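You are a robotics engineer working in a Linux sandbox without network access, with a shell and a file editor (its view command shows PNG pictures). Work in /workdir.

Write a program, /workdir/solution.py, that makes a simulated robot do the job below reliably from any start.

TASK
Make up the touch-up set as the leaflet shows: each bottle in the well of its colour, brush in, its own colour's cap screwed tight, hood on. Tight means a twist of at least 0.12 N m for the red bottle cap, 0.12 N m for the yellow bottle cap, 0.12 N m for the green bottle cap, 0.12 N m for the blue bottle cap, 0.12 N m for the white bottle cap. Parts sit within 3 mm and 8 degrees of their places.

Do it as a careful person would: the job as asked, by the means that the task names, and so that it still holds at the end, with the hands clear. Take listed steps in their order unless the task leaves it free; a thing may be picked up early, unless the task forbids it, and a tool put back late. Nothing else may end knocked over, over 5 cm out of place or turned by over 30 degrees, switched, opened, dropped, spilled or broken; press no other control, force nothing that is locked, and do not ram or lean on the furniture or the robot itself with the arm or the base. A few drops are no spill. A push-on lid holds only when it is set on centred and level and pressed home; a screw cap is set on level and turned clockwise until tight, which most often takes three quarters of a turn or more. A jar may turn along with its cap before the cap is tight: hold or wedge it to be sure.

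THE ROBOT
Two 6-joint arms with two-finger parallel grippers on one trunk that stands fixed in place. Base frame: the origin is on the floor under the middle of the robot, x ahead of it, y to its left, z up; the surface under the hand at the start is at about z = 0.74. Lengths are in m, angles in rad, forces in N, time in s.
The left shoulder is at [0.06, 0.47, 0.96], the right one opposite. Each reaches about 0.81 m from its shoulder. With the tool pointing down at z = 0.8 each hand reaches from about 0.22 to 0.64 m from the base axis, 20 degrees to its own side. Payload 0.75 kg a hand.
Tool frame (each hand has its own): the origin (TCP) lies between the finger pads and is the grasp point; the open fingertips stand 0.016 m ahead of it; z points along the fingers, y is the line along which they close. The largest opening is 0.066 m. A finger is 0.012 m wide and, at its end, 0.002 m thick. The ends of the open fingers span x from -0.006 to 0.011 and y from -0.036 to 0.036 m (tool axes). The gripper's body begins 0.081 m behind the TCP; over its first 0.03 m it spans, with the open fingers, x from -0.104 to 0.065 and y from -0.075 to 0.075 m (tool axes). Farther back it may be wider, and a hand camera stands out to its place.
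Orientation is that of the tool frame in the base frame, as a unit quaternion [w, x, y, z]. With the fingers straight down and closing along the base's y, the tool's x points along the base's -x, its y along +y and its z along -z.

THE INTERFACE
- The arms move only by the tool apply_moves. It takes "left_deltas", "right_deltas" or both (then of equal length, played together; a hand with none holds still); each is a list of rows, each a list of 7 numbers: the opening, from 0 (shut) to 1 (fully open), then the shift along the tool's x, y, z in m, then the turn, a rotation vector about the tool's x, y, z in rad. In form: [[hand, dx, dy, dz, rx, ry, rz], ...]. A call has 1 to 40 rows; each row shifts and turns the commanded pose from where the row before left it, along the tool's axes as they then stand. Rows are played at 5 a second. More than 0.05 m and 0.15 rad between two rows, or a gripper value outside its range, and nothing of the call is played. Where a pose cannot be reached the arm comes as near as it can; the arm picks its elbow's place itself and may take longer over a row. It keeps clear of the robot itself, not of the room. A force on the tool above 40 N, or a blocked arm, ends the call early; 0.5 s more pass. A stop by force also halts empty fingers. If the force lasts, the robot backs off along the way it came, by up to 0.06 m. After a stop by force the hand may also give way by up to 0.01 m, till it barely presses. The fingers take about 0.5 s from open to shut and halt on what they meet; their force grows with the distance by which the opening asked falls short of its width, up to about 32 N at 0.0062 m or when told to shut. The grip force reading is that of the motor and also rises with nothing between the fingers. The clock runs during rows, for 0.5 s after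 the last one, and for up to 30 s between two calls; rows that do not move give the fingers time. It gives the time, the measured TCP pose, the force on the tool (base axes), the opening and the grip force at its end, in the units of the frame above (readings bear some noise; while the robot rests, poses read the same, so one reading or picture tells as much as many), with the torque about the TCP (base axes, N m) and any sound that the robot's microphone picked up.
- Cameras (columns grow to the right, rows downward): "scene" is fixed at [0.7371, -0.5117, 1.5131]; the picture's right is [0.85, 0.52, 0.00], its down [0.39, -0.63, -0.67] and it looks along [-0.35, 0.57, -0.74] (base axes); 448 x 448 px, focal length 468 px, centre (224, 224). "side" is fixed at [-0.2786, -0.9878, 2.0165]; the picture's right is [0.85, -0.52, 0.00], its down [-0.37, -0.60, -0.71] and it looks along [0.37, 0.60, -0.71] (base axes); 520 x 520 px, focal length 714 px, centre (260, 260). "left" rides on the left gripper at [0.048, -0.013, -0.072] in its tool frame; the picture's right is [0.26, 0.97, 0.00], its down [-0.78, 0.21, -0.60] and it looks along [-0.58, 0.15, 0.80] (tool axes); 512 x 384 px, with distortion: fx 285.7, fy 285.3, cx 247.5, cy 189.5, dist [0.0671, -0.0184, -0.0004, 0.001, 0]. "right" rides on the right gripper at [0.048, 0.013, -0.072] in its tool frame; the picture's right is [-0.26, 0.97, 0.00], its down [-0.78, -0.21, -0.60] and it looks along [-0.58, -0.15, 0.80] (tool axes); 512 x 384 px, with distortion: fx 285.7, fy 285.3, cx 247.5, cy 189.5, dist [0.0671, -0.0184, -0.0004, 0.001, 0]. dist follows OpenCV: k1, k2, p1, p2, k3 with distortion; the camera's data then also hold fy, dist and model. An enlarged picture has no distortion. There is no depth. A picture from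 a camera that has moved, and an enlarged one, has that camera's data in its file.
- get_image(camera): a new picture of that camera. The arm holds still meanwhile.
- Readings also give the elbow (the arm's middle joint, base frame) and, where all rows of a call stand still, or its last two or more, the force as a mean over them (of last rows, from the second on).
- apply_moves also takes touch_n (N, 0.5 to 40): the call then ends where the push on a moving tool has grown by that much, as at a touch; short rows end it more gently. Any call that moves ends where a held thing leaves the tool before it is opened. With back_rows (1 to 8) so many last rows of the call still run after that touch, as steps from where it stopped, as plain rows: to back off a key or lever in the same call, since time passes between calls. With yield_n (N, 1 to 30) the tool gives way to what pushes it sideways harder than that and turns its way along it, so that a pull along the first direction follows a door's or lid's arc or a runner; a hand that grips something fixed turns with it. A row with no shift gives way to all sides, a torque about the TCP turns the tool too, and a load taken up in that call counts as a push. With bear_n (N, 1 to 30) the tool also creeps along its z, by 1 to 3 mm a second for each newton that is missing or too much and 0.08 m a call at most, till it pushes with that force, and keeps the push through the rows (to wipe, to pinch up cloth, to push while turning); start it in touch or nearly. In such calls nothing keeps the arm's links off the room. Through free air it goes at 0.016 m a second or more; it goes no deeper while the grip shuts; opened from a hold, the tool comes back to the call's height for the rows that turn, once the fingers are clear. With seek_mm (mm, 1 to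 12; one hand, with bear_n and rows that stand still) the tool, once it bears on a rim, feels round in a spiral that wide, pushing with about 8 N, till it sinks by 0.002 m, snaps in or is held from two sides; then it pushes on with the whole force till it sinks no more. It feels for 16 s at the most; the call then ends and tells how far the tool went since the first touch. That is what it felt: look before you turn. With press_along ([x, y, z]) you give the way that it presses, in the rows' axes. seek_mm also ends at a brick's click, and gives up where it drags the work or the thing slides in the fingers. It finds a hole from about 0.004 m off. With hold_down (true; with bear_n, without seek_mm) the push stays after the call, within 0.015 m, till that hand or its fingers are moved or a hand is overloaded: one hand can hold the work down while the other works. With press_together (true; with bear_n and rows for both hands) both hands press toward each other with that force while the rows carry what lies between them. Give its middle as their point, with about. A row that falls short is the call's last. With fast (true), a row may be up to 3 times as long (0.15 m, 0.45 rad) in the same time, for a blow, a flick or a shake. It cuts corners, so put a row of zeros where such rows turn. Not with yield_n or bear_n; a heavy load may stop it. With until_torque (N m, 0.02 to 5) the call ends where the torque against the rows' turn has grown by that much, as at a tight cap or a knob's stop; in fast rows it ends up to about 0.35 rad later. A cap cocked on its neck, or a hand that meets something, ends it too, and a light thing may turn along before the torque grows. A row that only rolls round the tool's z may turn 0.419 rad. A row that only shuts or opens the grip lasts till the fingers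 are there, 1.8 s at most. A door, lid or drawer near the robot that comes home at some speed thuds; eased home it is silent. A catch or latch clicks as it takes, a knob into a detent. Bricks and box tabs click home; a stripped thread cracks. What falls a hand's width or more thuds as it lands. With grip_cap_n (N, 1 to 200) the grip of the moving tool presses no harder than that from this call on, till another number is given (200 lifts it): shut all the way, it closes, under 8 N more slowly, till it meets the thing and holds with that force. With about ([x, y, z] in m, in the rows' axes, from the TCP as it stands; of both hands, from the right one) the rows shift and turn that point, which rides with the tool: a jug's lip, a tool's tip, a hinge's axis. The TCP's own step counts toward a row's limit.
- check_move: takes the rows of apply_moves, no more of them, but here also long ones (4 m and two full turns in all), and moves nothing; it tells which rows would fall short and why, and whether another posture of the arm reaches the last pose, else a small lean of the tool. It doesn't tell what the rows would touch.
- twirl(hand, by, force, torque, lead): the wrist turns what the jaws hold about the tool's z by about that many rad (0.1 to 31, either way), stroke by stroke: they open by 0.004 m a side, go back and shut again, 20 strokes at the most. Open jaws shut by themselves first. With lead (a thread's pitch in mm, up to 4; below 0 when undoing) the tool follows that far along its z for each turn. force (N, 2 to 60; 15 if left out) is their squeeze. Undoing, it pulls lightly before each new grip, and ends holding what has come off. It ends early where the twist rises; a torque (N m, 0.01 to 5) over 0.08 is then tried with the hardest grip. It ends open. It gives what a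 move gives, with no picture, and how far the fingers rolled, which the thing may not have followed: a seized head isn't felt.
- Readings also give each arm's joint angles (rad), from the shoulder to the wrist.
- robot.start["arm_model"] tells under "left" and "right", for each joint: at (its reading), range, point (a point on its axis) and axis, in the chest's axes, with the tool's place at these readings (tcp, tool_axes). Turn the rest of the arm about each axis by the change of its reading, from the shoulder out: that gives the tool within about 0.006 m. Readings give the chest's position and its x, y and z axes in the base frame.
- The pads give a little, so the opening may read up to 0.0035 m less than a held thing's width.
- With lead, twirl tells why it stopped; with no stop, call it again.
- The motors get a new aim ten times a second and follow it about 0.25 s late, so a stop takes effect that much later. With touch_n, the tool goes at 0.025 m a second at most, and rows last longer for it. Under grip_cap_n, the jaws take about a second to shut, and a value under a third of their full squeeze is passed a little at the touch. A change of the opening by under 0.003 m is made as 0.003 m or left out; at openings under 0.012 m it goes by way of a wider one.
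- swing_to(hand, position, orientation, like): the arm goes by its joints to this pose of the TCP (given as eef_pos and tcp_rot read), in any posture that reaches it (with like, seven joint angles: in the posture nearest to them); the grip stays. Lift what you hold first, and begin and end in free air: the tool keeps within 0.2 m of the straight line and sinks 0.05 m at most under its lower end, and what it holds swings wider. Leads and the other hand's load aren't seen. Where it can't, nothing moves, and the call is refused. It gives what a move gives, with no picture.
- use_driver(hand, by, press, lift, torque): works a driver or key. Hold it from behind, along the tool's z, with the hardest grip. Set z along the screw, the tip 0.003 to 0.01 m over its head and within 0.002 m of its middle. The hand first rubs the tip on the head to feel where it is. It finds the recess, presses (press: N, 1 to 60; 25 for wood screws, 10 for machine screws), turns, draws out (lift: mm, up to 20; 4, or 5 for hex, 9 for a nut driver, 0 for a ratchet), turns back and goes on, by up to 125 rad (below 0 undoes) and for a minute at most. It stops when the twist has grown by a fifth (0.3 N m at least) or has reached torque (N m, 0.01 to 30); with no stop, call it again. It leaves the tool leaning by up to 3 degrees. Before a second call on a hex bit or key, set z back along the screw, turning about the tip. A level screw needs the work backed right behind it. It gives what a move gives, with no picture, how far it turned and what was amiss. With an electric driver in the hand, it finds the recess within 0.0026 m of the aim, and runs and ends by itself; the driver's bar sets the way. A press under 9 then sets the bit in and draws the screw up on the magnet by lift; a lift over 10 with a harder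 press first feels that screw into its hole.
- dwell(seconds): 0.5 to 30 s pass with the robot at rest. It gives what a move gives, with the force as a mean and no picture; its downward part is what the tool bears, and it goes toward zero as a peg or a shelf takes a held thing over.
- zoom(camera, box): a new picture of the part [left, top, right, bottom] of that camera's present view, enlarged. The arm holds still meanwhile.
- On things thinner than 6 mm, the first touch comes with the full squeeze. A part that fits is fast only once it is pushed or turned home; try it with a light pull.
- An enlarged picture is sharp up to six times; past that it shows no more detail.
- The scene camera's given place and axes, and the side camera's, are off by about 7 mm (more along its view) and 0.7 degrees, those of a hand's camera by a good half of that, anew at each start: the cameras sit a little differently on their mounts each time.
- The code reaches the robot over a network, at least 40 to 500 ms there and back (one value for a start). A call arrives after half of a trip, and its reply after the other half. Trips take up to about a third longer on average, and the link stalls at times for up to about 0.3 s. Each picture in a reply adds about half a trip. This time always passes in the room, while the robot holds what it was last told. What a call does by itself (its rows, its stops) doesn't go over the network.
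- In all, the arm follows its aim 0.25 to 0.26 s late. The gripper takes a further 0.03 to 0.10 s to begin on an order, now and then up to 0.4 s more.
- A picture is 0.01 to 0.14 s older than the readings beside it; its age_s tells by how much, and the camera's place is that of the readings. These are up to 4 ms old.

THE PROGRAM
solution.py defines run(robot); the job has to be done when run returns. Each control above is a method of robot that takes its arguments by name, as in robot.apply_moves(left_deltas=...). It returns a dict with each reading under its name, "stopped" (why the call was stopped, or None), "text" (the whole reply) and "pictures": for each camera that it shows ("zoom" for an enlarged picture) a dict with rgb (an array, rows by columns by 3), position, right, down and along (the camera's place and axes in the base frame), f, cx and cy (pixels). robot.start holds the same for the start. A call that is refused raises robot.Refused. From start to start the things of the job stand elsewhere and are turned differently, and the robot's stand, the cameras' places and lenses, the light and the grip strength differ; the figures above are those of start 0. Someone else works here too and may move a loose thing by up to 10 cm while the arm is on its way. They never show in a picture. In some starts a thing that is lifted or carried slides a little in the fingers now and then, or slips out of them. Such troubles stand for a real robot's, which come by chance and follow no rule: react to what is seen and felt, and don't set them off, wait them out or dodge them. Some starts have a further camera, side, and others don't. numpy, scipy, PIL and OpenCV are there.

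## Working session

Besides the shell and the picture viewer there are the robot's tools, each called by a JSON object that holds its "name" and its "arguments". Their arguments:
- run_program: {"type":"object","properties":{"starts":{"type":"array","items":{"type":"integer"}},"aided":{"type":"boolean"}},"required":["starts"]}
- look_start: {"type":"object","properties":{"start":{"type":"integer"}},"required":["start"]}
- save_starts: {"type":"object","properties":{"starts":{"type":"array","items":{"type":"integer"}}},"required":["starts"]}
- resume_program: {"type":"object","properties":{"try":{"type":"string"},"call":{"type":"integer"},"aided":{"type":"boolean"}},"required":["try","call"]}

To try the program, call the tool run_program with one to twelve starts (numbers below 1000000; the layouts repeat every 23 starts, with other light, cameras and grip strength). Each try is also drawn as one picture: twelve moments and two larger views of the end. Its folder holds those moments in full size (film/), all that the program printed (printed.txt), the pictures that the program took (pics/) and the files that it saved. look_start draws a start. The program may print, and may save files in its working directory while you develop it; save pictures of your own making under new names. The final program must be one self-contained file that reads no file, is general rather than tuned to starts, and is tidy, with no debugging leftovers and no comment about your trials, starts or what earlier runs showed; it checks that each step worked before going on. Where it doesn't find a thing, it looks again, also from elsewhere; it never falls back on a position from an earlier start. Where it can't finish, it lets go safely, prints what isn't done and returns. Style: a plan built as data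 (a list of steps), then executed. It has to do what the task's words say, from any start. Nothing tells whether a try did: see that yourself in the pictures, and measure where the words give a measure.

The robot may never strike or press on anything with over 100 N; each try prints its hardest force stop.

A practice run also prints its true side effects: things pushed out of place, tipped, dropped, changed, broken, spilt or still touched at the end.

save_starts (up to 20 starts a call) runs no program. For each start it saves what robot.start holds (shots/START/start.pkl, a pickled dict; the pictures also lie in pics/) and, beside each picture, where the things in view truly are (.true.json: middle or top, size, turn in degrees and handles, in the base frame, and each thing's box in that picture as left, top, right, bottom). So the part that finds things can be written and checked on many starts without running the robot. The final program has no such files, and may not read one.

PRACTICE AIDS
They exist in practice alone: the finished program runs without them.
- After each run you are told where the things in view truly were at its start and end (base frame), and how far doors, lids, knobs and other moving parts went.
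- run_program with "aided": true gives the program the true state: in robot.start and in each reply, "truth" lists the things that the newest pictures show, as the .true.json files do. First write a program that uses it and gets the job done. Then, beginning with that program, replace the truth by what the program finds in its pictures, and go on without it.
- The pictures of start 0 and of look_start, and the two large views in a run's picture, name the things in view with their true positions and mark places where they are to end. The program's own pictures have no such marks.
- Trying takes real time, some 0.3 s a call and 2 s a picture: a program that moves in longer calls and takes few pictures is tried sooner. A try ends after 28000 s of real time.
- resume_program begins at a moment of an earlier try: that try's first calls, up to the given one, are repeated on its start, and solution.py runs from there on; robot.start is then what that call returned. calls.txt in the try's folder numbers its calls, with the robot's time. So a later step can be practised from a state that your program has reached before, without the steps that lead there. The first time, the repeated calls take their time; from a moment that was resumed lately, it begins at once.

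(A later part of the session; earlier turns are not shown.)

```bash
cd /workdir && wc -l src/*.py tools/*.py && ls runs | tail -20
```

```text
    19 src/00_head.py
   131 src/10_geometry.py
   102 src/20_shapes.py
   255 src/30_vision.py
   192 src/40_arm.py
    66 src/50_calibration.py
   216 src/60_world.py
   210 src/62_finding.py
    60 src/65_survey.py
   161 src/70_plan.py
   101 src/80_hands.py
   124 src/90_job.py
    28 tools/dev.py
    26 tools/dims.py
    20 tools/evalfind.py
    55 tools/meas.py
    14 tools/mont.py
    29 tools/offline.py
    45 tools/recs.py
    66 tools/shapefit.py
    90 tools/trace.py
    15 tools/truth.py
    31 tools/viz.py
  2056 total
013_start3
014_start18
014_start3
015_start18
016_start18
017_start18
018_start18
019_start18
020_start100
020_start101
020_start102
020_start103
020_start104
020_start105
020_start106
020_start107
020_start108
020_start109
020_start110
020_start111
```

```bash
cd /workdir && cat src/00_head.py src/10_geometry.py src/20_shapes.py
```

```text
"""Make up the touch-up set: bottles into their wells, brushes in, caps screwed on, hood on."""
import copy
import itertools
from dataclasses import dataclass, field

import cv2
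import numpy as np
from scipy import linalg, ndimage
from scipy.spatial import ConvexHull
from scipy.spatial.transform import Rotation

MM = 0.001
DEG = np.pi / 180
X, Y, Z = np.eye(3)
DOWN = np.diag([-1.0, 1, -1])


def TRACE(*args):
    pass
# ---------------------------------------------------------------- poses

def frame(rot=np.eye(3), at=(0, 0, 0)):
    pose = np.eye(4)
    pose[:3, :3], pose[:3, 3] = rot, at
    return pose


def inv(pose):
    rot = pose[:3, :3].T
    return frame(rot, -rot @ pose[:3, 3])


def carry(pose, points):
    return np.asarray(points) @ pose[:3, :3].T + pose[:3, 3]


def turn(vector):
    return cv2.Rodrigues(np.array(vector, float))[0]


def turn_of(rot):
    return Rotation.from_matrix(rot).as_rotvec()


def shift(by):
    return frame(at=by)


def spin(vector, about=(0, 0, 0)):
    rot = turn(vector)
    return frame(rot, about - rot @ about)


def nudged(pose, delta):
    """The pose shifted by delta[:3] and turned about its own origin by delta[3:], in the outer axes."""
    return frame(turn(delta[3:]) @ pose[:3, :3], pose[:3, 3] + delta[:3])


def gap(a, b):
    """The delta that nudges pose a to pose b."""
    return np.r_[b[:3, 3] - a[:3, 3], turn_of(b[:3, :3] @ a[:3, :3].T)]


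def unit(v):
    return np.asarray(v, float) / (np.linalg.norm(v) + 1e-12)


def length(v):
    return float(np.linalg.norm(v))


def swing(a, b):
    """The shortest turn that takes direction a to direction b."""
    axis = np.cross(a, b)
    return unit(axis) * np.arctan2(length(axis), np.dot(a, b))


def wrap(angle):
    return (angle + np.pi) % (2 * np.pi) - np.pi


def heading(v):
    return float(np.arctan2(v[1], v[0]))


def level(angle):
    return np.array([np.cos(angle), np.sin(angle), 0.0])


YAWS = np.array([spin(Z * k * 15 * DEG) for k in range(24)])


# ---------------------------------------------------------------- convex pieces

class Piece:
    """A convex solid, or a flat mark that faces one way. `look` names how it stands out in a picture."""

    def __init__(self, points, look=None, facing=None, coarse=None):
        self.points, self.look, self.facing = np.array(points, float), look, facing
        self.middle = self.points.mean(0)
        self.radius = np.linalg.norm(self.points - self.middle, axis=1).max()
        self.box = np.array(list(itertools.product(*zip(self.points.min(0), self.points.max(0)))))
        self.planes = None
        if facing is None:
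            hull = ConvexHull(self.points if coarse is None else coarse)
            self.planes = np.unique(hull.equations.round(6), axis=0)

    def distance(self, points):
        """Distance of points from the solid, negative inside; a little short beside its edges."""
        return (points @ self.planes[:, :3].T + self.planes[:, 3]).max(-1)

    def hides(self, points, eye, grow):
        """Whether the solid, grown by `grow`, lies between each point and the eye."""
        start = points @ self.planes[:, :3].T + self.planes[:, 3] - grow
        slope = (eye - points) @ self.planes[:, :3].T
        cross = -start / np.where(abs(slope) < 1e-12, 1e-12, slope)
        enter = np.where(slope < 0, cross, 0).max(1)
        leave = np.where(slope >= 0, cross, 1).min(1)
        return enter < leave


def ring(radius, z, sides=40):
    a = np.arange(sides) * 2 * np.pi / sides
    return np.c_[radius * np.cos(a), radius * np.sin(a), np.full(sides, z)] * MM


def lathe(profile, look):
    """A round solid about z from (radius, z) pairs in mm."""
    return Piece(np.vstack([ring(r, z) for r, z in profile]), look,
                 coarse=np.vstack([ring(r, z, 12) for r, z in profile]))


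def disc(radius, z, look, facing=Z):
    return Piece(ring(radius, z), look, facing)


def corners(xs, ys, zs):
    return np.array(list(itertools.product(xs, ys, zs)), float) * MM


def block(xs, ys, zs, look=None):
    return Piece(corners(xs, ys, zs), look)


def rounded(xs, ys, zs, radius):
    """Points on a box (mm) with rounded edges."""
    ways = np.array([unit(w) for w in itertools.product((0, 0.45, 1), repeat=3) if max(w) == 1])
    signs = corners((-1, 1), (-1, 1), (-1, 1)) / MM
    inner = corners(xs, ys, zs) - signs * radius * MM
    return (inner[:, None] + signs[:, None] * ways * radius * MM).reshape(-1, 3)
# ---------------------------------------------------------------- the things, in mm, each about its own middle

COLOURS = ('white', 'blue', 'green', 'yellow', 'red')
TABLE_Z, BOARD_Z, TRAY_Z = 0.740, 0.752, 0.782
WELL_PITCH = 50


def bottle_shape(colour):
    return [Piece(rounded((-15, 15), (-15, 15), (-28.5, 18.5), 3), colour, coarse=corners((-15, 15), (-15, 15), (-28.5, 18))),
            lathe([(8.9, 18.5), (8.9, 28.5)], 'pale'),
            disc(5.6, 28.5, 'dark')]


def cap_shape(colour):
    return [lathe([(13, -13.5), (13, 12), (11.5, 13.5)], colour),
            disc(11.5, 13.5, 'edge'),
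            disc(10.5, -13.5, 'dark', -Z)]


def brush_shape(_):
    return [lathe([(8, 15), (8, 26), (7, 27)], 'white'),
            lathe([(2, 8), (4, 12), (4, 15)], 'white'),
            lathe([(2, -15.6), (2, 8)], 'white'),
            lathe([(1, -26.7), (2.4, -22.5), (2.4, -15.6)], 'dark')]


def tray_shape():
    """The origin lies in the middle of the top, the wells along y."""
    pieces = [block((-23.8, 23.8), (-125.7, 125.7), (-20, -0.4), 'dark'), block((-27.7, 27.7), (-129.5, 129.5), (-29.2, -20), 'dark')]
    for k, colour in enumerate(COLOURS):
        y, look = (k - 2) * WELL_PITCH, 'bright' if colour == 'white' else colour
        pieces += [Piece(corners((side * 16.2, side * 23.3), (y - 15.1, y + 15.1), (0,)), look, Z) for side in (1, -1)]
        pieces.append(Piece(corners((-24.2,), (y - 21, y + 21), (-13.1, -3)), look, -X))
    return pieces


def rack_shape():
    """The rack and the cleats, which are fixed to the board round the tray."""
    pieces = [block((-115, -85), (-100, 100), (5.7, 13.7))]
    for side in (1, -1):
        pieces += [block((-115, -85), (side * 100, side * 110), (-30, 13.7)), block((-20, 20), (side * 131, side * 143), (-30, -21))]
        pieces += [block((end * 29, end * 41), (side * 95, side * 125), (-30, -21)) for end in (1, -1)]
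    return pieces + [Piece(ring(4.3, 13.75, 16) + np.array([-100, k * 40, 0]) * MM, 'dark', Z) for k in range(-2, 3)]


# The bench, in the tray's frame.
TRAY = tray_shape()
BOARD = block((-199, 120), (-360, 360), (-42, -30))
TABLE = block((-235, 600), (-900, 620), (-80, -42))
LEAFLET = Piece(np.vstack([corners((150, 400), (-250, 230), (-42,)), corners((290, 400), (-250, 230), (240,))]))
BENCH = TRAY + rack_shape() + [BOARD, LEAFLET, TABLE]


def finger_shape(opening):
    """Both fingers in the tool frame, `opening` m apart."""
    wedge = np.vstack([corners((-1.9, 8.1), (0, 1.7), (16,)), corners((-21.2, 18.8), (25.7,), (-38,)),
                       corners((-25.5, 21.2), (6.5, 26.1), (-50,))])
    bulge = np.vstack([ring(9.55, y, 16)[:, [0, 2, 1]] + np.array([x, 0, z]) * MM
                       for x, z in ((-16.4, -51.3), (17.65, -49.5)) for y in (6.6, 26.1)])
    foot = corners((-19, 21), (6, 26), (-81, -58))
    return [Piece((points + Y * opening / 2) * (1, side, 1), look)
            for side in (1, -1) for points, look in ((wedge, 'dark'), (bulge, 'dark'), (foot, None))]


def hood_shape(_):
    """The long side lies along y."""
    return [Piece(rounded((-7, 7), (-25, 25), (31.5, 49.5), 2.5), 'dark', coarse=corners((-7, 7), (-25, 25), (31.5, 49.5))),
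            block((-28, 28), (-130, 130), (-49.5, 31.5))]


def gripper_balls(opening, mount):
    """Points and balls that outline the gripper in the tool frame: rows of x, y, z and radius."""
    balls = []
    for z in (16, 11, 6, 0, -7, -15, -24, -34, -44, -54, -61):
        low, high = np.interp(z, (-61, -52, 16), (-21, -26, -1.9)), np.interp(z, (-61, -50, -38, 16), (22, 27, 20, 8.1))
        inner, outer = np.interp(z, (-50, 16), (6.5, 0)), np.interp(z, (-38, 16), (26, 1.7))
        xs, ys = np.linspace(low, high, 3 if z > -10 else 4), np.linspace(inner, outer, 2 if z > -10 else 3)
        rim = [(x, y) for x in xs for y in ys if x in xs[[0, -1]] or y in ys[[0, -1]]]
        balls += [(x, way * (y + opening / MM / 2), z, 0) for x, y in rim for way in (1, -1)]
    balls += [(x, y, -87, 12) for x in (-10, 10) for y in np.linspace(-67, 67, 7)]
    balls += [(x, y, z, 11) for x, z in ((-95, -107), (-99, -120), (-82, -112), (-68, -119), (-73, -131)) for y in (-12, 12)]
    balls += [(*carry(mount, -0.008 * Z) / MM, 14), (32, mount[1, 3] / MM, -90, 12), (-44, 0, -126, 16)]
    balls += [(0, 0, z, 36) for z in (-125, -160, -200)]
    return np.array(balls) * MM


def skin(shape):
    """Points all over a shape's solids."""
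    points = []
    for piece in shape:
        if piece.planes is not None:
            low, high = piece.box[0], piece.box[-1]
            counts = np.clip((high - low) / 0.008, 1, 12).astype(int) + 2
            grid = np.array(list(itertools.product(*map(np.linspace, low, high, counts))))
            ways = grid[((grid == low) | (grid == high)).any(1)] - piece.middle
            slopes = ways @ piece.planes[:, :3].T / -(piece.planes[:, :3] @ piece.middle + piece.planes[:, 3])
            points.append(piece.middle + ways / slopes.max(1, keepdims=True))
    return np.vstack(points)


SHAPES = {'bottle': bottle_shape, 'brush': brush_shape, 'cap': cap_shape, 'hood': hood_shape}
SKINS = {kind: skin(shape('white')) for kind, shape in SHAPES.items()}
```

```bash
cd /workdir && cat src/30_vision.py
```

```text
# ---------------------------------------------------------------- pictures

class View:
    """A picture without distortion, with its camera's pose in the base frame."""

    def __init__(self, picture):
        self.rgb = cv2.GaussianBlur(picture['rgb'].astype(np.float32), (0, 0), 0.7)
        self.height, self.width = self.rgb.shape[:2]
        self.f, self.centre = picture['f'], np.array([picture['cx'], picture['cy']]) - 0.5
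        u, _, vt = np.linalg.svd(np.c_[picture['right'], picture['down'], picture['along']])
        self.told = frame(u @ vt, picture['position'])
        self.pose = self.told
        self.screens = []

    @property
    def eye(self):
        return self.pose[:3, 3]

    def project(self, points):
        local = carry(inv(self.pose), points)
        depth = local[..., 2]
        return self.centre + self.f * local[..., :2] / np.maximum(depth, 1e-3)[..., None], depth

    def ray(self, pixel):
        flat = (np.asarray(pixel, float) - self.centre) / self.f
        return np.concatenate([flat, np.ones(flat.shape[:-1] + (1,))], -1) @ self.pose[:3, :3].T

    def on_level(self, pixel, z):
        ray = self.ray(pixel)
        return self.eye + ray * ((z - self.eye[2]) / np.minimum(ray[..., 2], -1e-3))[..., None]

    def inside(self, pixels, margin=0):
        return ((pixels >= margin) & (pixels <= np.array([self.width, self.height]) - 1 - margin)).all(-1)

    def sample(self, pixels):
        grid = np.asarray(pixels, np.float32).reshape(-1, np.shape(pixels)[-2], 2)
        values = cv2.remap(self.rgb, grid, None, cv2.INTER_LINEAR, borderMode=cv2.BORDER_REPLICATE)
        return values.reshape(np.shape(pixels)[:-1] + (3,))

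    def cover(self, solids, grow=0):
        """The pixels on which the (piece, pose) solids lie, and `grow` more round them."""
        mask = np.zeros((self.height, self.width), np.uint8)
        for piece, pose in solids:
            local = carry(inv(self.pose) @ pose, piece.points) - 0.01 * Z
            front, back = local[local[:, 2] > 0][:, None], local[local[:, 2] <= 0]
            cuts = front + (back - front) * front[..., 2:] / (front - back)[..., 2:]
            local = np.vstack([front[:, 0], cuts.reshape(-1, 3)]) + 0.01 * Z
            if len(local):
                pixels = (self.centre + self.f * local[:, :2] / local[:, 2:]) * 4
                cv2.fillConvexPoly(mask, cv2.convexHull(pixels.round().astype(np.int32)), 1, shift=2)
        size = 2 * abs(grow) + 1
        return (cv2.dilate if grow > 0 else cv2.erode)(mask, np.ones((size, size), np.uint8)) > 0

    def depths(self, solids):
        """For each pixel, the depth at which it meets the first of the (piece, pose) solids."""
        depth = np.full((self.height, self.width), np.inf, np.float32)
        for piece, pose in solids:
            rows, columns = np.nonzero(self.cover([(piece, pose)]))
            heights = piece.planes[:, :3] @ carry(inv(pose), self.eye) + piece.planes[:, 3]
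            slopes = self.ray(np.c_[columns, rows]) @ (pose[:3, :3] @ piece.planes[heights > 0, :3].T)
            meets = (heights[heights > 0] / np.maximum(-slopes, 1e-6)).max(1, initial=0)
            depth[rows, columns] = np.minimum(depth[rows, columns], meets)
        return depth

    def sees(self, points, solids=(), grow=0.001):
        """Whether each point is in the picture, with none of the (piece, pose) solids before it."""
        pixels, depth = self.project(points)
        seen = self.inside(pixels, 2) & (depth > 0.02)
        for piece, pose in itertools.chain(solids, self.screens):
            if piece.planes is None or not seen.any():
                continue
            back = inv(pose)
            local, eye = carry(back, points[seen]), carry(back, self.eye)
            way = local - eye
            along = np.clip(way @ (piece.middle - eye) / (way * way).sum(1), 0, 1)
            if np.linalg.norm(eye + along[:, None] * way - piece.middle, axis=1).min() < piece.radius + grow:
                seen[seen] = ~piece.hides(local, eye, grow)
        return seen


def tones(rgb):
    """Brightness, red over green and green over blue, as logarithms."""
    log = np.log(rgb + 12)
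    return np.stack([np.log(rgb.mean(-1) + 12), log[..., 0] - log[..., 1], log[..., 1] - log[..., 2]], -1)


# The way in `tones` by which a piece differs from what lies round it.
LOOKS = {'red': (0, 1, 0), 'green': (0, -1, 0), 'blue': (0, -0.3, -0.8), 'yellow': (0.2, 0, 1),
         'white': (1.2, -0.3, -1.2), 'pale': (1, 0, 0), 'bright': (0.8, 0, 0), 'dark': (-1, 0, 0), 'edge': (0, 0, 0)}


def outline(shape, pose, view, solids=(), count=160):
    """Points on the visible rims of a shape's pieces: base-frame places, outward normals in the picture, looks."""
    eye = carry(inv(pose), view.eye)
    rims = []
    for piece in shape:
        if piece.look is None or piece.facing is not None and piece.facing @ unit(eye - piece.middle) < 0.15:
            continue
        pixels, depth = view.project(carry(pose, piece.points))
        if depth.min() < 0.005:
            continue
        loop = cv2.convexHull(pixels.astype(np.float32), returnPoints=False)[:, 0]
        steps = np.roll(pixels[loop], -1, 0) - pixels[loop]
        rims.append((piece, loop, steps, np.linalg.norm(steps, axis=1) + 1e-9))
    spacing = np.clip(sum(rim[3].sum() for rim in rims) / count, 2.5, 14)
    found = [(np.zeros((0, 3)), np.zeros((0, 2)), np.zeros((0, 3)))]
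    for piece, loop, steps, sizes in rims:
        ends = np.cumsum(sizes)
        marks = np.arange(spacing / 2, ends[-1], spacing)
        k = np.searchsorted(ends, marks)
        part = (1 - (ends[k] - marks) / sizes[k])[:, None]
        points = piece.points[loop[k]] * (1 - part) + piece.points[np.roll(loop, -1)[k]] * part
        keep = np.ones(len(points), bool)
        for other in shape:
            if other is not piece and other.planes is not None and piece.facing is None:
                keep &= ~other.hides(points, eye, 0.1 * MM)
            elif other.planes is not None and other is not piece:
                keep &= ~other.hides(points, eye, -0.2 * MM)
        normals = np.c_[steps[k, 1], -steps[k, 0]] / sizes[k, None]
        found.append((carry(pose, points[keep]), normals[keep], np.tile(LOOKS[piece.look], (keep.sum(), 1))))
    points, normals, looks = (np.concatenate(column) for column in zip(*found))
    seen = view.sees(points, solids)
    return points[seen], normals[seen], looks[seen]


def edge_profiles(view, pixels, normals, looks, reach):
    """For each rim point, how much like the wanted edge the picture is at each pixel along its normal (0 to 1),
    and where exactly that edge lies."""
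    offsets = np.arange(-reach - 3, reach + 4)
    line = pixels[:, None] + offsets[:, None] * normals[:, None]
    across = normals[:, None, ::-1] * (1.2, -1.2)
    rgb = (view.sample(line - across) + view.sample(line) + view.sample(line + across)) / 3
    slope = np.linalg.norm(rgb[:, 2:] - rgb[:, :-2], axis=-1)
    before, here, after = slope[:, 1:-3], slope[:, 2:-2], slope[:, 3:-1]
    tone = tones(rgb)
    step = (tone[:, :-6] + tone[:, 1:-5] - tone[:, 5:-1] - tone[:, 6:]) / 2
    wanted = np.where(looks.any(1)[:, None], np.einsum('nok,nk->no', step, looks), np.linalg.norm(step, axis=-1))
    strength = np.clip(wanted / 0.22, 0, 1) * 0.75 + 0.25 * np.clip(np.linalg.norm(step, axis=-1) / 0.3, 0, 1)
    strength *= (here >= before) & (here > after) & view.inside(line[:, 3:-3], 2)
    strength *= here / (here + 8) * np.sqrt(here / (here.max(1, keepdims=True) + 1e-6)) ** 0.5
    exact = offsets[3:-3] + np.clip(0.5 * (before - after) / np.minimum(before - 2 * here + after, -1e-6), -0.5, 0.5)
    return strength, exact


def rim_motion(view, points, normals, about):
    """Pixels by which each rim point moves along its normal for a nudge of the shape about a point."""
    local = carry(inv(view.pose), points)
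    depth = local[:, 2:]
    pull = view.f / depth * np.c_[normals, -(normals * local[:, :2]).sum(1, keepdims=True) / depth]
    pull = pull @ view.pose[:3, :3].T
    return np.c_[pull, np.cross(points - about, pull)]


@dataclass
class Fit:
    pose: np.ndarray
    support: float = 0.0                    # share of the visible rim that lies on edges
    count: int = 0                          # visible rim points
    spread: np.ndarray = None               # covariance of a nudge of the pose
    hold: float = 0.0                       # that share for the rim that fixes the pose in its least certain direction


def spread_of(shifts, turns, axes=np.eye(3)):
    """Covariance of a nudge from its standard deviations in mm and degrees along the given axes."""
    sizes = np.r_[np.broadcast_to(shifts, 3) * MM, np.broadcast_to(turns, 3) * DEG]
    root = np.kron(np.eye(2), axes) * np.maximum(sizes, 1e-6)
    return root @ root.T


def search(shape, pose, views, spread, solids, dice):
    """The pose within the spread whose rim lies best on edges, by ever narrower random trials, and how many pixels it moved."""
    root = np.linalg.cholesky(spread)
    motions, profiles = [], []
    rims = [(view, *outline(shape, pose, view, solids, 110)) for view in views]
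    rims = [(view, points, normals, looks, rim_motion(view, points, normals, pose[:3, 3]) @ root)
            for view, points, normals, looks in rims if len(points)]
    if not rims:
        return pose, 0
    reach = int(np.clip(2.6 * max(np.linalg.norm(rim[4], axis=1).max() for rim in rims), 4, 90))
    for view, points, normals, looks, motion in rims:
        profiles.append(edge_profiles(view, view.project(points)[0], normals, looks, reach)[0])
        motions.append(motion)
    motion, profile = np.concatenate(motions).astype(np.float32), np.concatenate(profiles).astype(np.float32)
    profile = np.pad(profile, ((0, 0), (1, 1)))
    rows = np.arange(len(profile)) * profile.shape[1]
    stiffness = motion.T @ motion / len(motion)
    trials = dice.normal(size=(1500, 6)) * 1.2
    trials[0] = 0
    blur = max(reach / 9, 1.5)
    while True:
        soft = profile.copy()
        for k in range(1, int(2 * blur) + 1):
            fade = np.float32(np.exp(-0.5 * (k / blur) ** 2))
            soft[:, k:] = np.maximum(soft[:, k:], profile[:, :-k] * fade)
            soft[:, :-k] = np.maximum(soft[:, :-k], profile[:, k:] * fade)
        soft[:, [0, -1]] = 0
        where = np.clip(trials.astype(np.float32) @ motion.T + (reach + 1.5), 0, 2 * reach + 2).astype(np.int32)
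        score = soft.ravel()[where + rows].mean(1) - 0.004 * (trials ** 2).sum(1)
        best = trials[np.argsort(-score)[:25]]
        if blur < 1.2:
            return nudged(pose, root @ best[0]), abs(motion @ best[0]).max()
        jitter = np.linalg.cholesky(np.linalg.inv(np.eye(6) * 4 + stiffness * 3 / blur ** 2))
        trials = np.vstack([best, np.repeat(best, 24, 0) + dice.normal(size=(600, 6)) @ jitter.T])
        blur /= 1.6


def fit_shape(shape, guess, views, spread, solids=(), start=None, seek=True):
    """Lay a shape's rim on the edges in the views, near a guess with the given spread."""
    pose = guess if start is None else start
    dice = np.random.default_rng(0)
    for _ in range(3 * seek):
        pose, moved = search(shape, pose, views, spread, solids, dice)
        if moved < 5:
            break
    prior = np.linalg.inv(spread)
    for width in (2.5, 1.6, 1.0, 0.8):
        motions, strengths, places, plain = [], [], [], []
        for view in views:
            points, normals, looks = outline(shape, pose, view, solids)
            if len(points):
                strength, exact = edge_profiles(view, view.project(points)[0], normals, looks, 6)
                motions.append(rim_motion(view, points, normals, pose[:3, 3]))
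                strengths.append(strength)
                places.append(exact)
                plain.append(looks.any(1))
        if sum(map(len, motions)) < 8:
            return Fit(pose, spread=spread)
        motion, strength, exact, plain = map(np.concatenate, (motions, strengths, places, plain))
        delta, owed, rows = np.zeros(6), gap(pose, guess), np.arange(len(motion))
        for _ in range(4):
            miss = exact - (motion @ delta)[:, None]
            weights = strength / (1 + (miss / width) ** 2) ** 2
            pick = weights.argmax(1)
            weight, place = weights[rows, pick], exact[rows, pick]
            trust = weight / max(width, 1.0) ** 2 * min(1, 25 / len(motion))
            firmness = (motion.T * trust) @ motion + prior
            delta = np.linalg.solve(firmness, (motion.T * trust) @ place + prior @ owed)
        pose = nudged(pose, delta)
        on_edge = strength * (abs(exact - (motion @ delta)[:, None]) < 1.5)
    support, pushes = np.clip(on_edge.max(1) / 0.5, 0, 1)[plain], motion[plain, :3]
    whole = pushes.T @ pushes
    slack = np.eye(3) * (0.02 * np.trace(whole) + 1)
    hold = linalg.eigvalsh((pushes.T * support) @ pushes + slack, whole + slack)[0]
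    return Fit(pose, support.sum() / max(len(support), 1), len(support), np.linalg.inv(firmness), hold)


def fit_well(shape, guess, views, spread, solids=(), tries=8):
    """The best of several fits that set out from here and there within the spread."""
    dice, fits = np.random.default_rng(1), []
    for k in range(tries):
        start = nudged(guess, dice.multivariate_normal(np.zeros(6), spread) * (k > 0))
        fits.append(fit_shape(shape, guess, views, spread, solids, start))
        if fits[-1].support > 0.78 and fits[-1].hold > 0.72 or not fits[0].count:
            break
    return max(fits, key=lambda fit: (fit.support + fit.hold) * min(fit.count / max(fits[0].count, 1) * 1.5, 1))
```

```bash
cd /workdir && cat src/40_arm.py src/50_calibration.py
```

```text
# ---------------------------------------------------------------- the arm's joints

SIDES = {'left': 1, 'right': -1}
UPPER_ARM, FOREARM, HAND = np.array([0.0596, 0, 0.2999]), 0.3, 0.1998
LOWEST = np.array([-1.9, -1.4, 0.60, -2.6, 0.33, -2.95])
HIGHEST = np.array([1.9, 1.15, 2.90, 2.6, 2.10, 2.95])
FULL_OPENING = 0.066
STIFFNESS = np.array([200, 285, 245, 40, 40, 10])       # N m per rad


def links(shoulder, q):
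    """Each joint's axis and a point on it, and the tool's pose. Both arms count their angles as the right one does."""
    rot, at, axes, points = np.eye(3), shoulder, [], []
    for angle, axis, reach in zip(q, (Z, Y, Y, Z, Y, Z), (0 * Z, UPPER_ARM, FOREARM * Z, 0 * Z, HAND * Z, 0 * Z)):
        axes.append(rot @ axis)
        points.append(at)
        rot = rot @ turn(axis * angle)
        at = at + rot @ reach
    return np.array(axes), np.array(points), frame(rot, at)


def jacobian(shoulder, q, point=None):
    """The nudge of the tool, about the point or else its own origin, for a turn of each joint."""
    axes, points, tool = links(shoulder, q)
    return np.c_[np.cross(axes, (tool[:3, 3] if point is None else point) - points), axes].T


def joints_for(shoulder, poses):
    """Joint angles for one tool pose or many, with the elbow up and the wrist unflipped; not a number where out of reach."""
    poses = np.asarray(poses)
    wrist = poses[..., :3, 3] - HAND * poses[..., :3, 2] - shoulder
    out, far, upper = np.hypot(wrist[..., 0], wrist[..., 1]), np.linalg.norm(wrist, axis=-1), length(UPPER_ARM)
    crook = np.arctan2(UPPER_ARM[0], UPPER_ARM[2])
    with np.errstate(invalid='ignore'):
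        bend = np.arccos((far ** 2 - upper ** 2 - FOREARM ** 2) / (2 * upper * FOREARM))
    waist = np.arctan2(wrist[..., 1], wrist[..., 0])
    lift = np.arctan2(out, wrist[..., 2]) - np.arctan2(FOREARM * np.sin(bend), upper + FOREARM * np.cos(bend)) - crook
    pitch, zero = lift + bend + crook, np.zeros_like(waist)
    cw, sw, cp, sp = np.cos(waist), np.sin(waist), np.cos(pitch), np.sin(pitch)
    back = np.stack([np.stack([cw * cp, sw * cp, -sp], -1), np.stack([-sw, cw, zero], -1),
                     np.stack([cw * sp, sw * sp, cp], -1)], -2)
    m = back @ poses[..., :3, :3]
    return np.stack([waist, lift, bend + crook, np.arctan2(m[..., 1, 2], m[..., 0, 2]),
                     np.arccos(np.clip(m[..., 2, 2], -1, 1)), np.arctan2(m[..., 2, 1], -m[..., 2, 0])], -1)


def room_to_limits(q):
    """The least angle between any joint and the end of the range in which it works well."""
    return np.nan_to_num(np.minimum(q - LOWEST, HIGHEST - q).min(-1), nan=-1.0)


def give(shoulder, q):
    """How far each joint sags under the arm's weight, and how far friction lets it trail its aim."""
    axes, points, tool = links(shoulder, q)
    hand = 8.3 * np.cross(carry(tool, (-0.012, 0, -0.12)) - points, -Z)
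    arm = np.cross(8.8 * (points[2] - points[1]) + 4.0 * (points[3] - points[1]), -Z) @ axes[1]
    load = (hand * axes).sum(1) + arm * np.eye(6)[1]
    sag = load * (0, 3.3, 0.8, 6, 6, 0) + (0, 0, 3.5, 0, 0, 0)
    return sag * 0.001, (np.array([2.5, 10, 8, 3.5, 4.5, 4.5]) + abs(load) * (0, 1.1, 0, 0, 0, 0)) * 0.001


def eased(count):
    """Shares of a way for so many rows, setting out and arriving gently."""
    speed = np.minimum(np.minimum(np.arange(count) + 1.0, 0.75 * (count - np.arange(count)) - 0.35), 2)
    return np.cumsum(speed) / speed.sum()


class Trouble(Exception):
    """A step did not go as it should."""


class Arm:
    """One arm. Its poses and joint angles are the true ones: the readings plus the errors that calibration finds."""

    def __init__(self, robot, side):
        self.robot, self.side = robot, side
        self.mounting = np.array([0.06, 0.47 * SIDES[side], 0.96])
        self.errors = np.zeros(15)                      # joints' zeros, the camera's mount, the shoulder's place
        self.habit = np.zeros((2, 6))                   # what each joint was seen to trail beyond `give`, falling and rising
        self.lean = np.zeros(6)                         # the side of its friction on which each joint rests
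        self.opening, self.squeeze = FULL_OPENING, 200
        self.held, self.aim, self.aim_known = None, None, False
        self.note(robot.start)
        self.told_mount = inv(links(self.mounting, self.reading)[2]) @ View(robot.start['pictures'][side]).told

    @property
    def shoulder(self):
        return self.mounting + self.errors[12:]

    @property
    def mount(self):
        return nudged(self.told_mount, self.errors[6:12])

    @property
    def joints(self):
        return self.reading + self.errors[:6]

    @property
    def pose(self):
        return self.pose_at(self.joints)

    def pose_at(self, joints):
        return links(self.shoulder, joints)[2]

    def joints_at(self, poses):
        return joints_for(self.shoulder, poses)

    def solids(self):
        """A generous outline of the arm, for what it hides from a camera."""
        _, points, tool = links(self.shoulder, self.joints)
        joints, cube = [points[1] - 0.15 * Z, *points[1:4], carry(tool, -0.12 * Z)], corners(*[(-48, 48)] * 3)
        limbs = [(Piece(np.vstack([a + cube, b + cube])), np.eye(4)) for a, b in itertools.pairwise(joints)]
        hand = [block((-25, 25), (-80, 80), (-135, -70)), block((-112, 70), (-30, 30), (-145, -62))]
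        return limbs + [(piece, tool) for piece in hand + finger_shape(self.width)]

    def note(self, reply):
        mirror = -SIDES[self.side]
        self.reading = np.array(reply[self.side + '_joint angles'])[[0, 1, 3, 4, 5, 6]] * (mirror, 1, 1, mirror, 1, mirror)
        self.width = reply[self.side + '_finger_gap']
        self.torque = np.array(reply[self.side + '_wrist_torque'])
        self.force = np.array(reply[self.side + '_contact_force'])
        self.reply = reply

    def note_camera(self, told):
        """A picture tells the arm's pose afresh."""
        slope = jacobian(self.mounting, self.reading)
        miss = gap(links(self.mounting, self.reading)[2], told @ inv(self.told_mount))
        self.reading = self.reading + np.linalg.solve(slope.T @ slope + 1e-4 * np.eye(6), slope.T @ miss)

    def take_aim(self):
        """Give the motors a known aim that keeps the arm where it is."""
        self.aim, self.lean = self.reading - give(self.mounting, self.reading)[0], np.zeros(6)
        pose = links(self.mounting, self.aim)[2]
        x, y, z, w = Rotation.from_matrix(pose[:3, :3]).as_quat()
        self.note(self.robot.swing_to(hand=self.side, position=pose[:3, 3].tolist(), orientation=[w, x, y, z]))
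        self.aim_known = True

    def play(self, aims, **options):
        """Send the motors through these aims, a row or more for each. Returns why the robot stopped short, if it did."""
        rows, at = [], links(self.mounting, self.aim)[2]
        for aim in aims:
            whole = gap(at, links(self.mounting, aim)[2])
            parts = int(max(length(whole[:3]) / 0.047, length(whole[3:]) / 0.142)) + 1
            for k in range(1, parts + 1):
                pose = links(self.mounting, self.aim + (aim - self.aim) * k / parts)[2]
                step, at = inv(at) @ pose, pose
                rows.append([self.opening / FULL_OPENING, *step[:3, 3].tolist(), *turn_of(step[:3, :3]).tolist()])
            self.aim = aim
        for k in range(0, len(rows), 40):
            self.note(self.robot.apply_moves(**{self.side + '_deltas': rows[k:k + 40]}, grip_cap_n=self.squeeze, **options))
            if self.reply['stopped']:
                self.aim, self.lean, self.aim_known = self.reading, np.zeros(6), False
                return self.reply['stopped']
        return None

    def follow(self, path, force=None, **options):
        """Move through these joint angles, a row for each, aiming past them by the joints' sag and friction.
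        With a force (N, base axes), the tool also bears that hard on what it meets."""
        if not np.isfinite(path).all():
            raise Trouble('out of reach')
        aims, start = [], self.reading
        edge = start
        for joints in path:
            wanted = joints - self.errors[:6]
            moving = abs(wanted - edge) > 0.0009
            self.lean = np.where(moving, np.sign(wanted - edge), self.lean)
            edge = np.where(moving, wanted, edge)
            sag, trail = give(self.mounting, wanted)
            habit = np.where(self.lean > 0, self.habit[1], self.habit[0])
            aim = wanted - sag + trail * self.lean - habit
            if force is None:
                aims.append(np.where(edge != start, aim, self.aim))
            else:
                aims.append(aim + jacobian(self.shoulder, joints)[:3].T @ force / STIFFNESS)
        stopped = self.play(aims, **options)
        if force is None and not stopped:
            sure = abs(edge - start) > 0.004
            self.habit[(self.lean > 0).astype(int), np.arange(6)] += 0.3 * sure * np.clip(self.reading - wanted, -0.01, 0.01)
        return stopped

    def line(self, start, goal, stride=0.02):
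        """Joint angles along the straight way between two poses."""
        whole = gap(start, goal)
        count = int(max(length(whole[:3]) / stride, length(whole[3:]) / (5 * stride)) + 2)
        return list(self.joints_at([nudged(start, whole * share) for share in eased(count)]))

    def slide(self, goal, stride=0.02, **options):
        return self.follow(self.line(self.pose, goal, stride), **options)

    def grip(self, opening, squeeze=200):
        self.opening, self.squeeze = float(np.clip(opening, 0, FULL_OPENING)), squeeze
        return self.play([self.aim])
# ---------------------------------------------------------------- calibration

class Calibration:
    """Finds the arms' errors and the tray's place together, from all pictures of the tray and the fingers so far."""

    ARM_SPREAD = np.r_[np.array([0.7, 0.4, 0.4, 2, 2, 2]) * DEG, [4 * MM] * 3, [0.25 * DEG] * 3, [1.2 * MM] * 3]
    TRAY_SPREAD = np.array([15 * MM, 15 * MM, 0.2 * MM, 0.03 * DEG, 0.03 * DEG, 2 * DEG])

    def __init__(self, arms, tray_guess):
        self.arms, self.guess, self.tray = list(arms), tray_guess, tray_guess
        self.sightings, self.mounts = [], {}
        self.covariance = np.diag(np.r_[self.ARM_SPREAD, self.ARM_SPREAD, self.TRAY_SPREAD] ** 2)

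    def saw_fingers(self, arm, mount, spread):
        self.mounts[arm.side] = gap(arm.told_mount, mount), np.linalg.inv(spread + spread_of(0.3, 0.1))
        self.solve()

    def saw_tray(self, arm, view, fit):
        firmness = np.linalg.inv(fit.spread + spread_of(0.35, 0.08))
        self.sightings.append((arm, view.reading, inv(view.pose) @ fit.pose, firmness))
        self.solve()

    def camera_slope(self, arm, reading, point):
        """The camera's pose, and how errors nudge what it sees at a point, relative to the tray's own nudge."""
        joints = reading + arm.errors[:6]
        tool = arm.pose_at(joints)
        camera, axes = tool @ arm.mount, tool[:3, :3]
        point = carry(camera, point)
        first = 15 * self.arms.index(arm)
        slope = np.zeros((6, 36))
        slope[:, first:first + 6] = jacobian(arm.shoulder, joints, point)
        slope[:3, first + 6:first + 9] = axes
        slope[:, first + 9:first + 12] = np.c_[np.cross(axes.T, point - camera[:3, 3]), axes.T].T
        slope[:3, first + 12:first + 15] = np.eye(3)
        return camera, slope

    def doubt(self, arm, point):
        """Covariance of the pose in which this arm's camera now shows something at a point, as against the tray."""
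        slope = self.camera_slope(arm, arm.reading, carry(inv(arm.pose @ arm.mount), point))[1]
        slope[:, 30:] = -np.eye(6)
        slope[:3, 33:] = np.cross(point - self.tray[:3, 3], np.eye(3)).T
        return slope @ self.covariance @ slope.T + spread_of(0.5, 0.15)

    def solve(self):
        prior = np.r_[self.ARM_SPREAD, self.ARM_SPREAD, self.TRAY_SPREAD] ** -2
        for _ in range(3 if len(self.sightings) < 20 else 1):
            state = np.r_[self.arms[0].errors, self.arms[1].errors, gap(self.guess, self.tray)]
            firmness, pull = np.diag(prior), -prior * state
            for k, arm in enumerate(self.arms):
                if arm.side in self.mounts:
                    seen, weight = self.mounts[arm.side]
                    part = slice(15 * k + 6, 15 * k + 12)
                    firmness[part, part] += weight
                    pull[part] += weight @ (seen - state[part])
            for arm, reading, seen, weight in self.sightings:
                camera, slope = self.camera_slope(arm, reading, seen[:3, 3])
                slope[:, 30:] = -np.eye(6)
                miss = gap(camera @ seen, self.tray)
                oddity = miss @ np.linalg.solve(np.linalg.inv(weight) + slope @ self.covariance @ slope.T, miss)
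                weight = weight / (1 + oddity / 15)
                firmness += slope.T @ weight @ slope
                pull += slope.T @ weight @ miss
            self.covariance = np.linalg.inv(firmness)
            state += self.covariance @ pull
            self.arms[0].errors, self.arms[1].errors = state[:15], state[15:30]
            self.tray = nudged(self.guess, state[30:])
```

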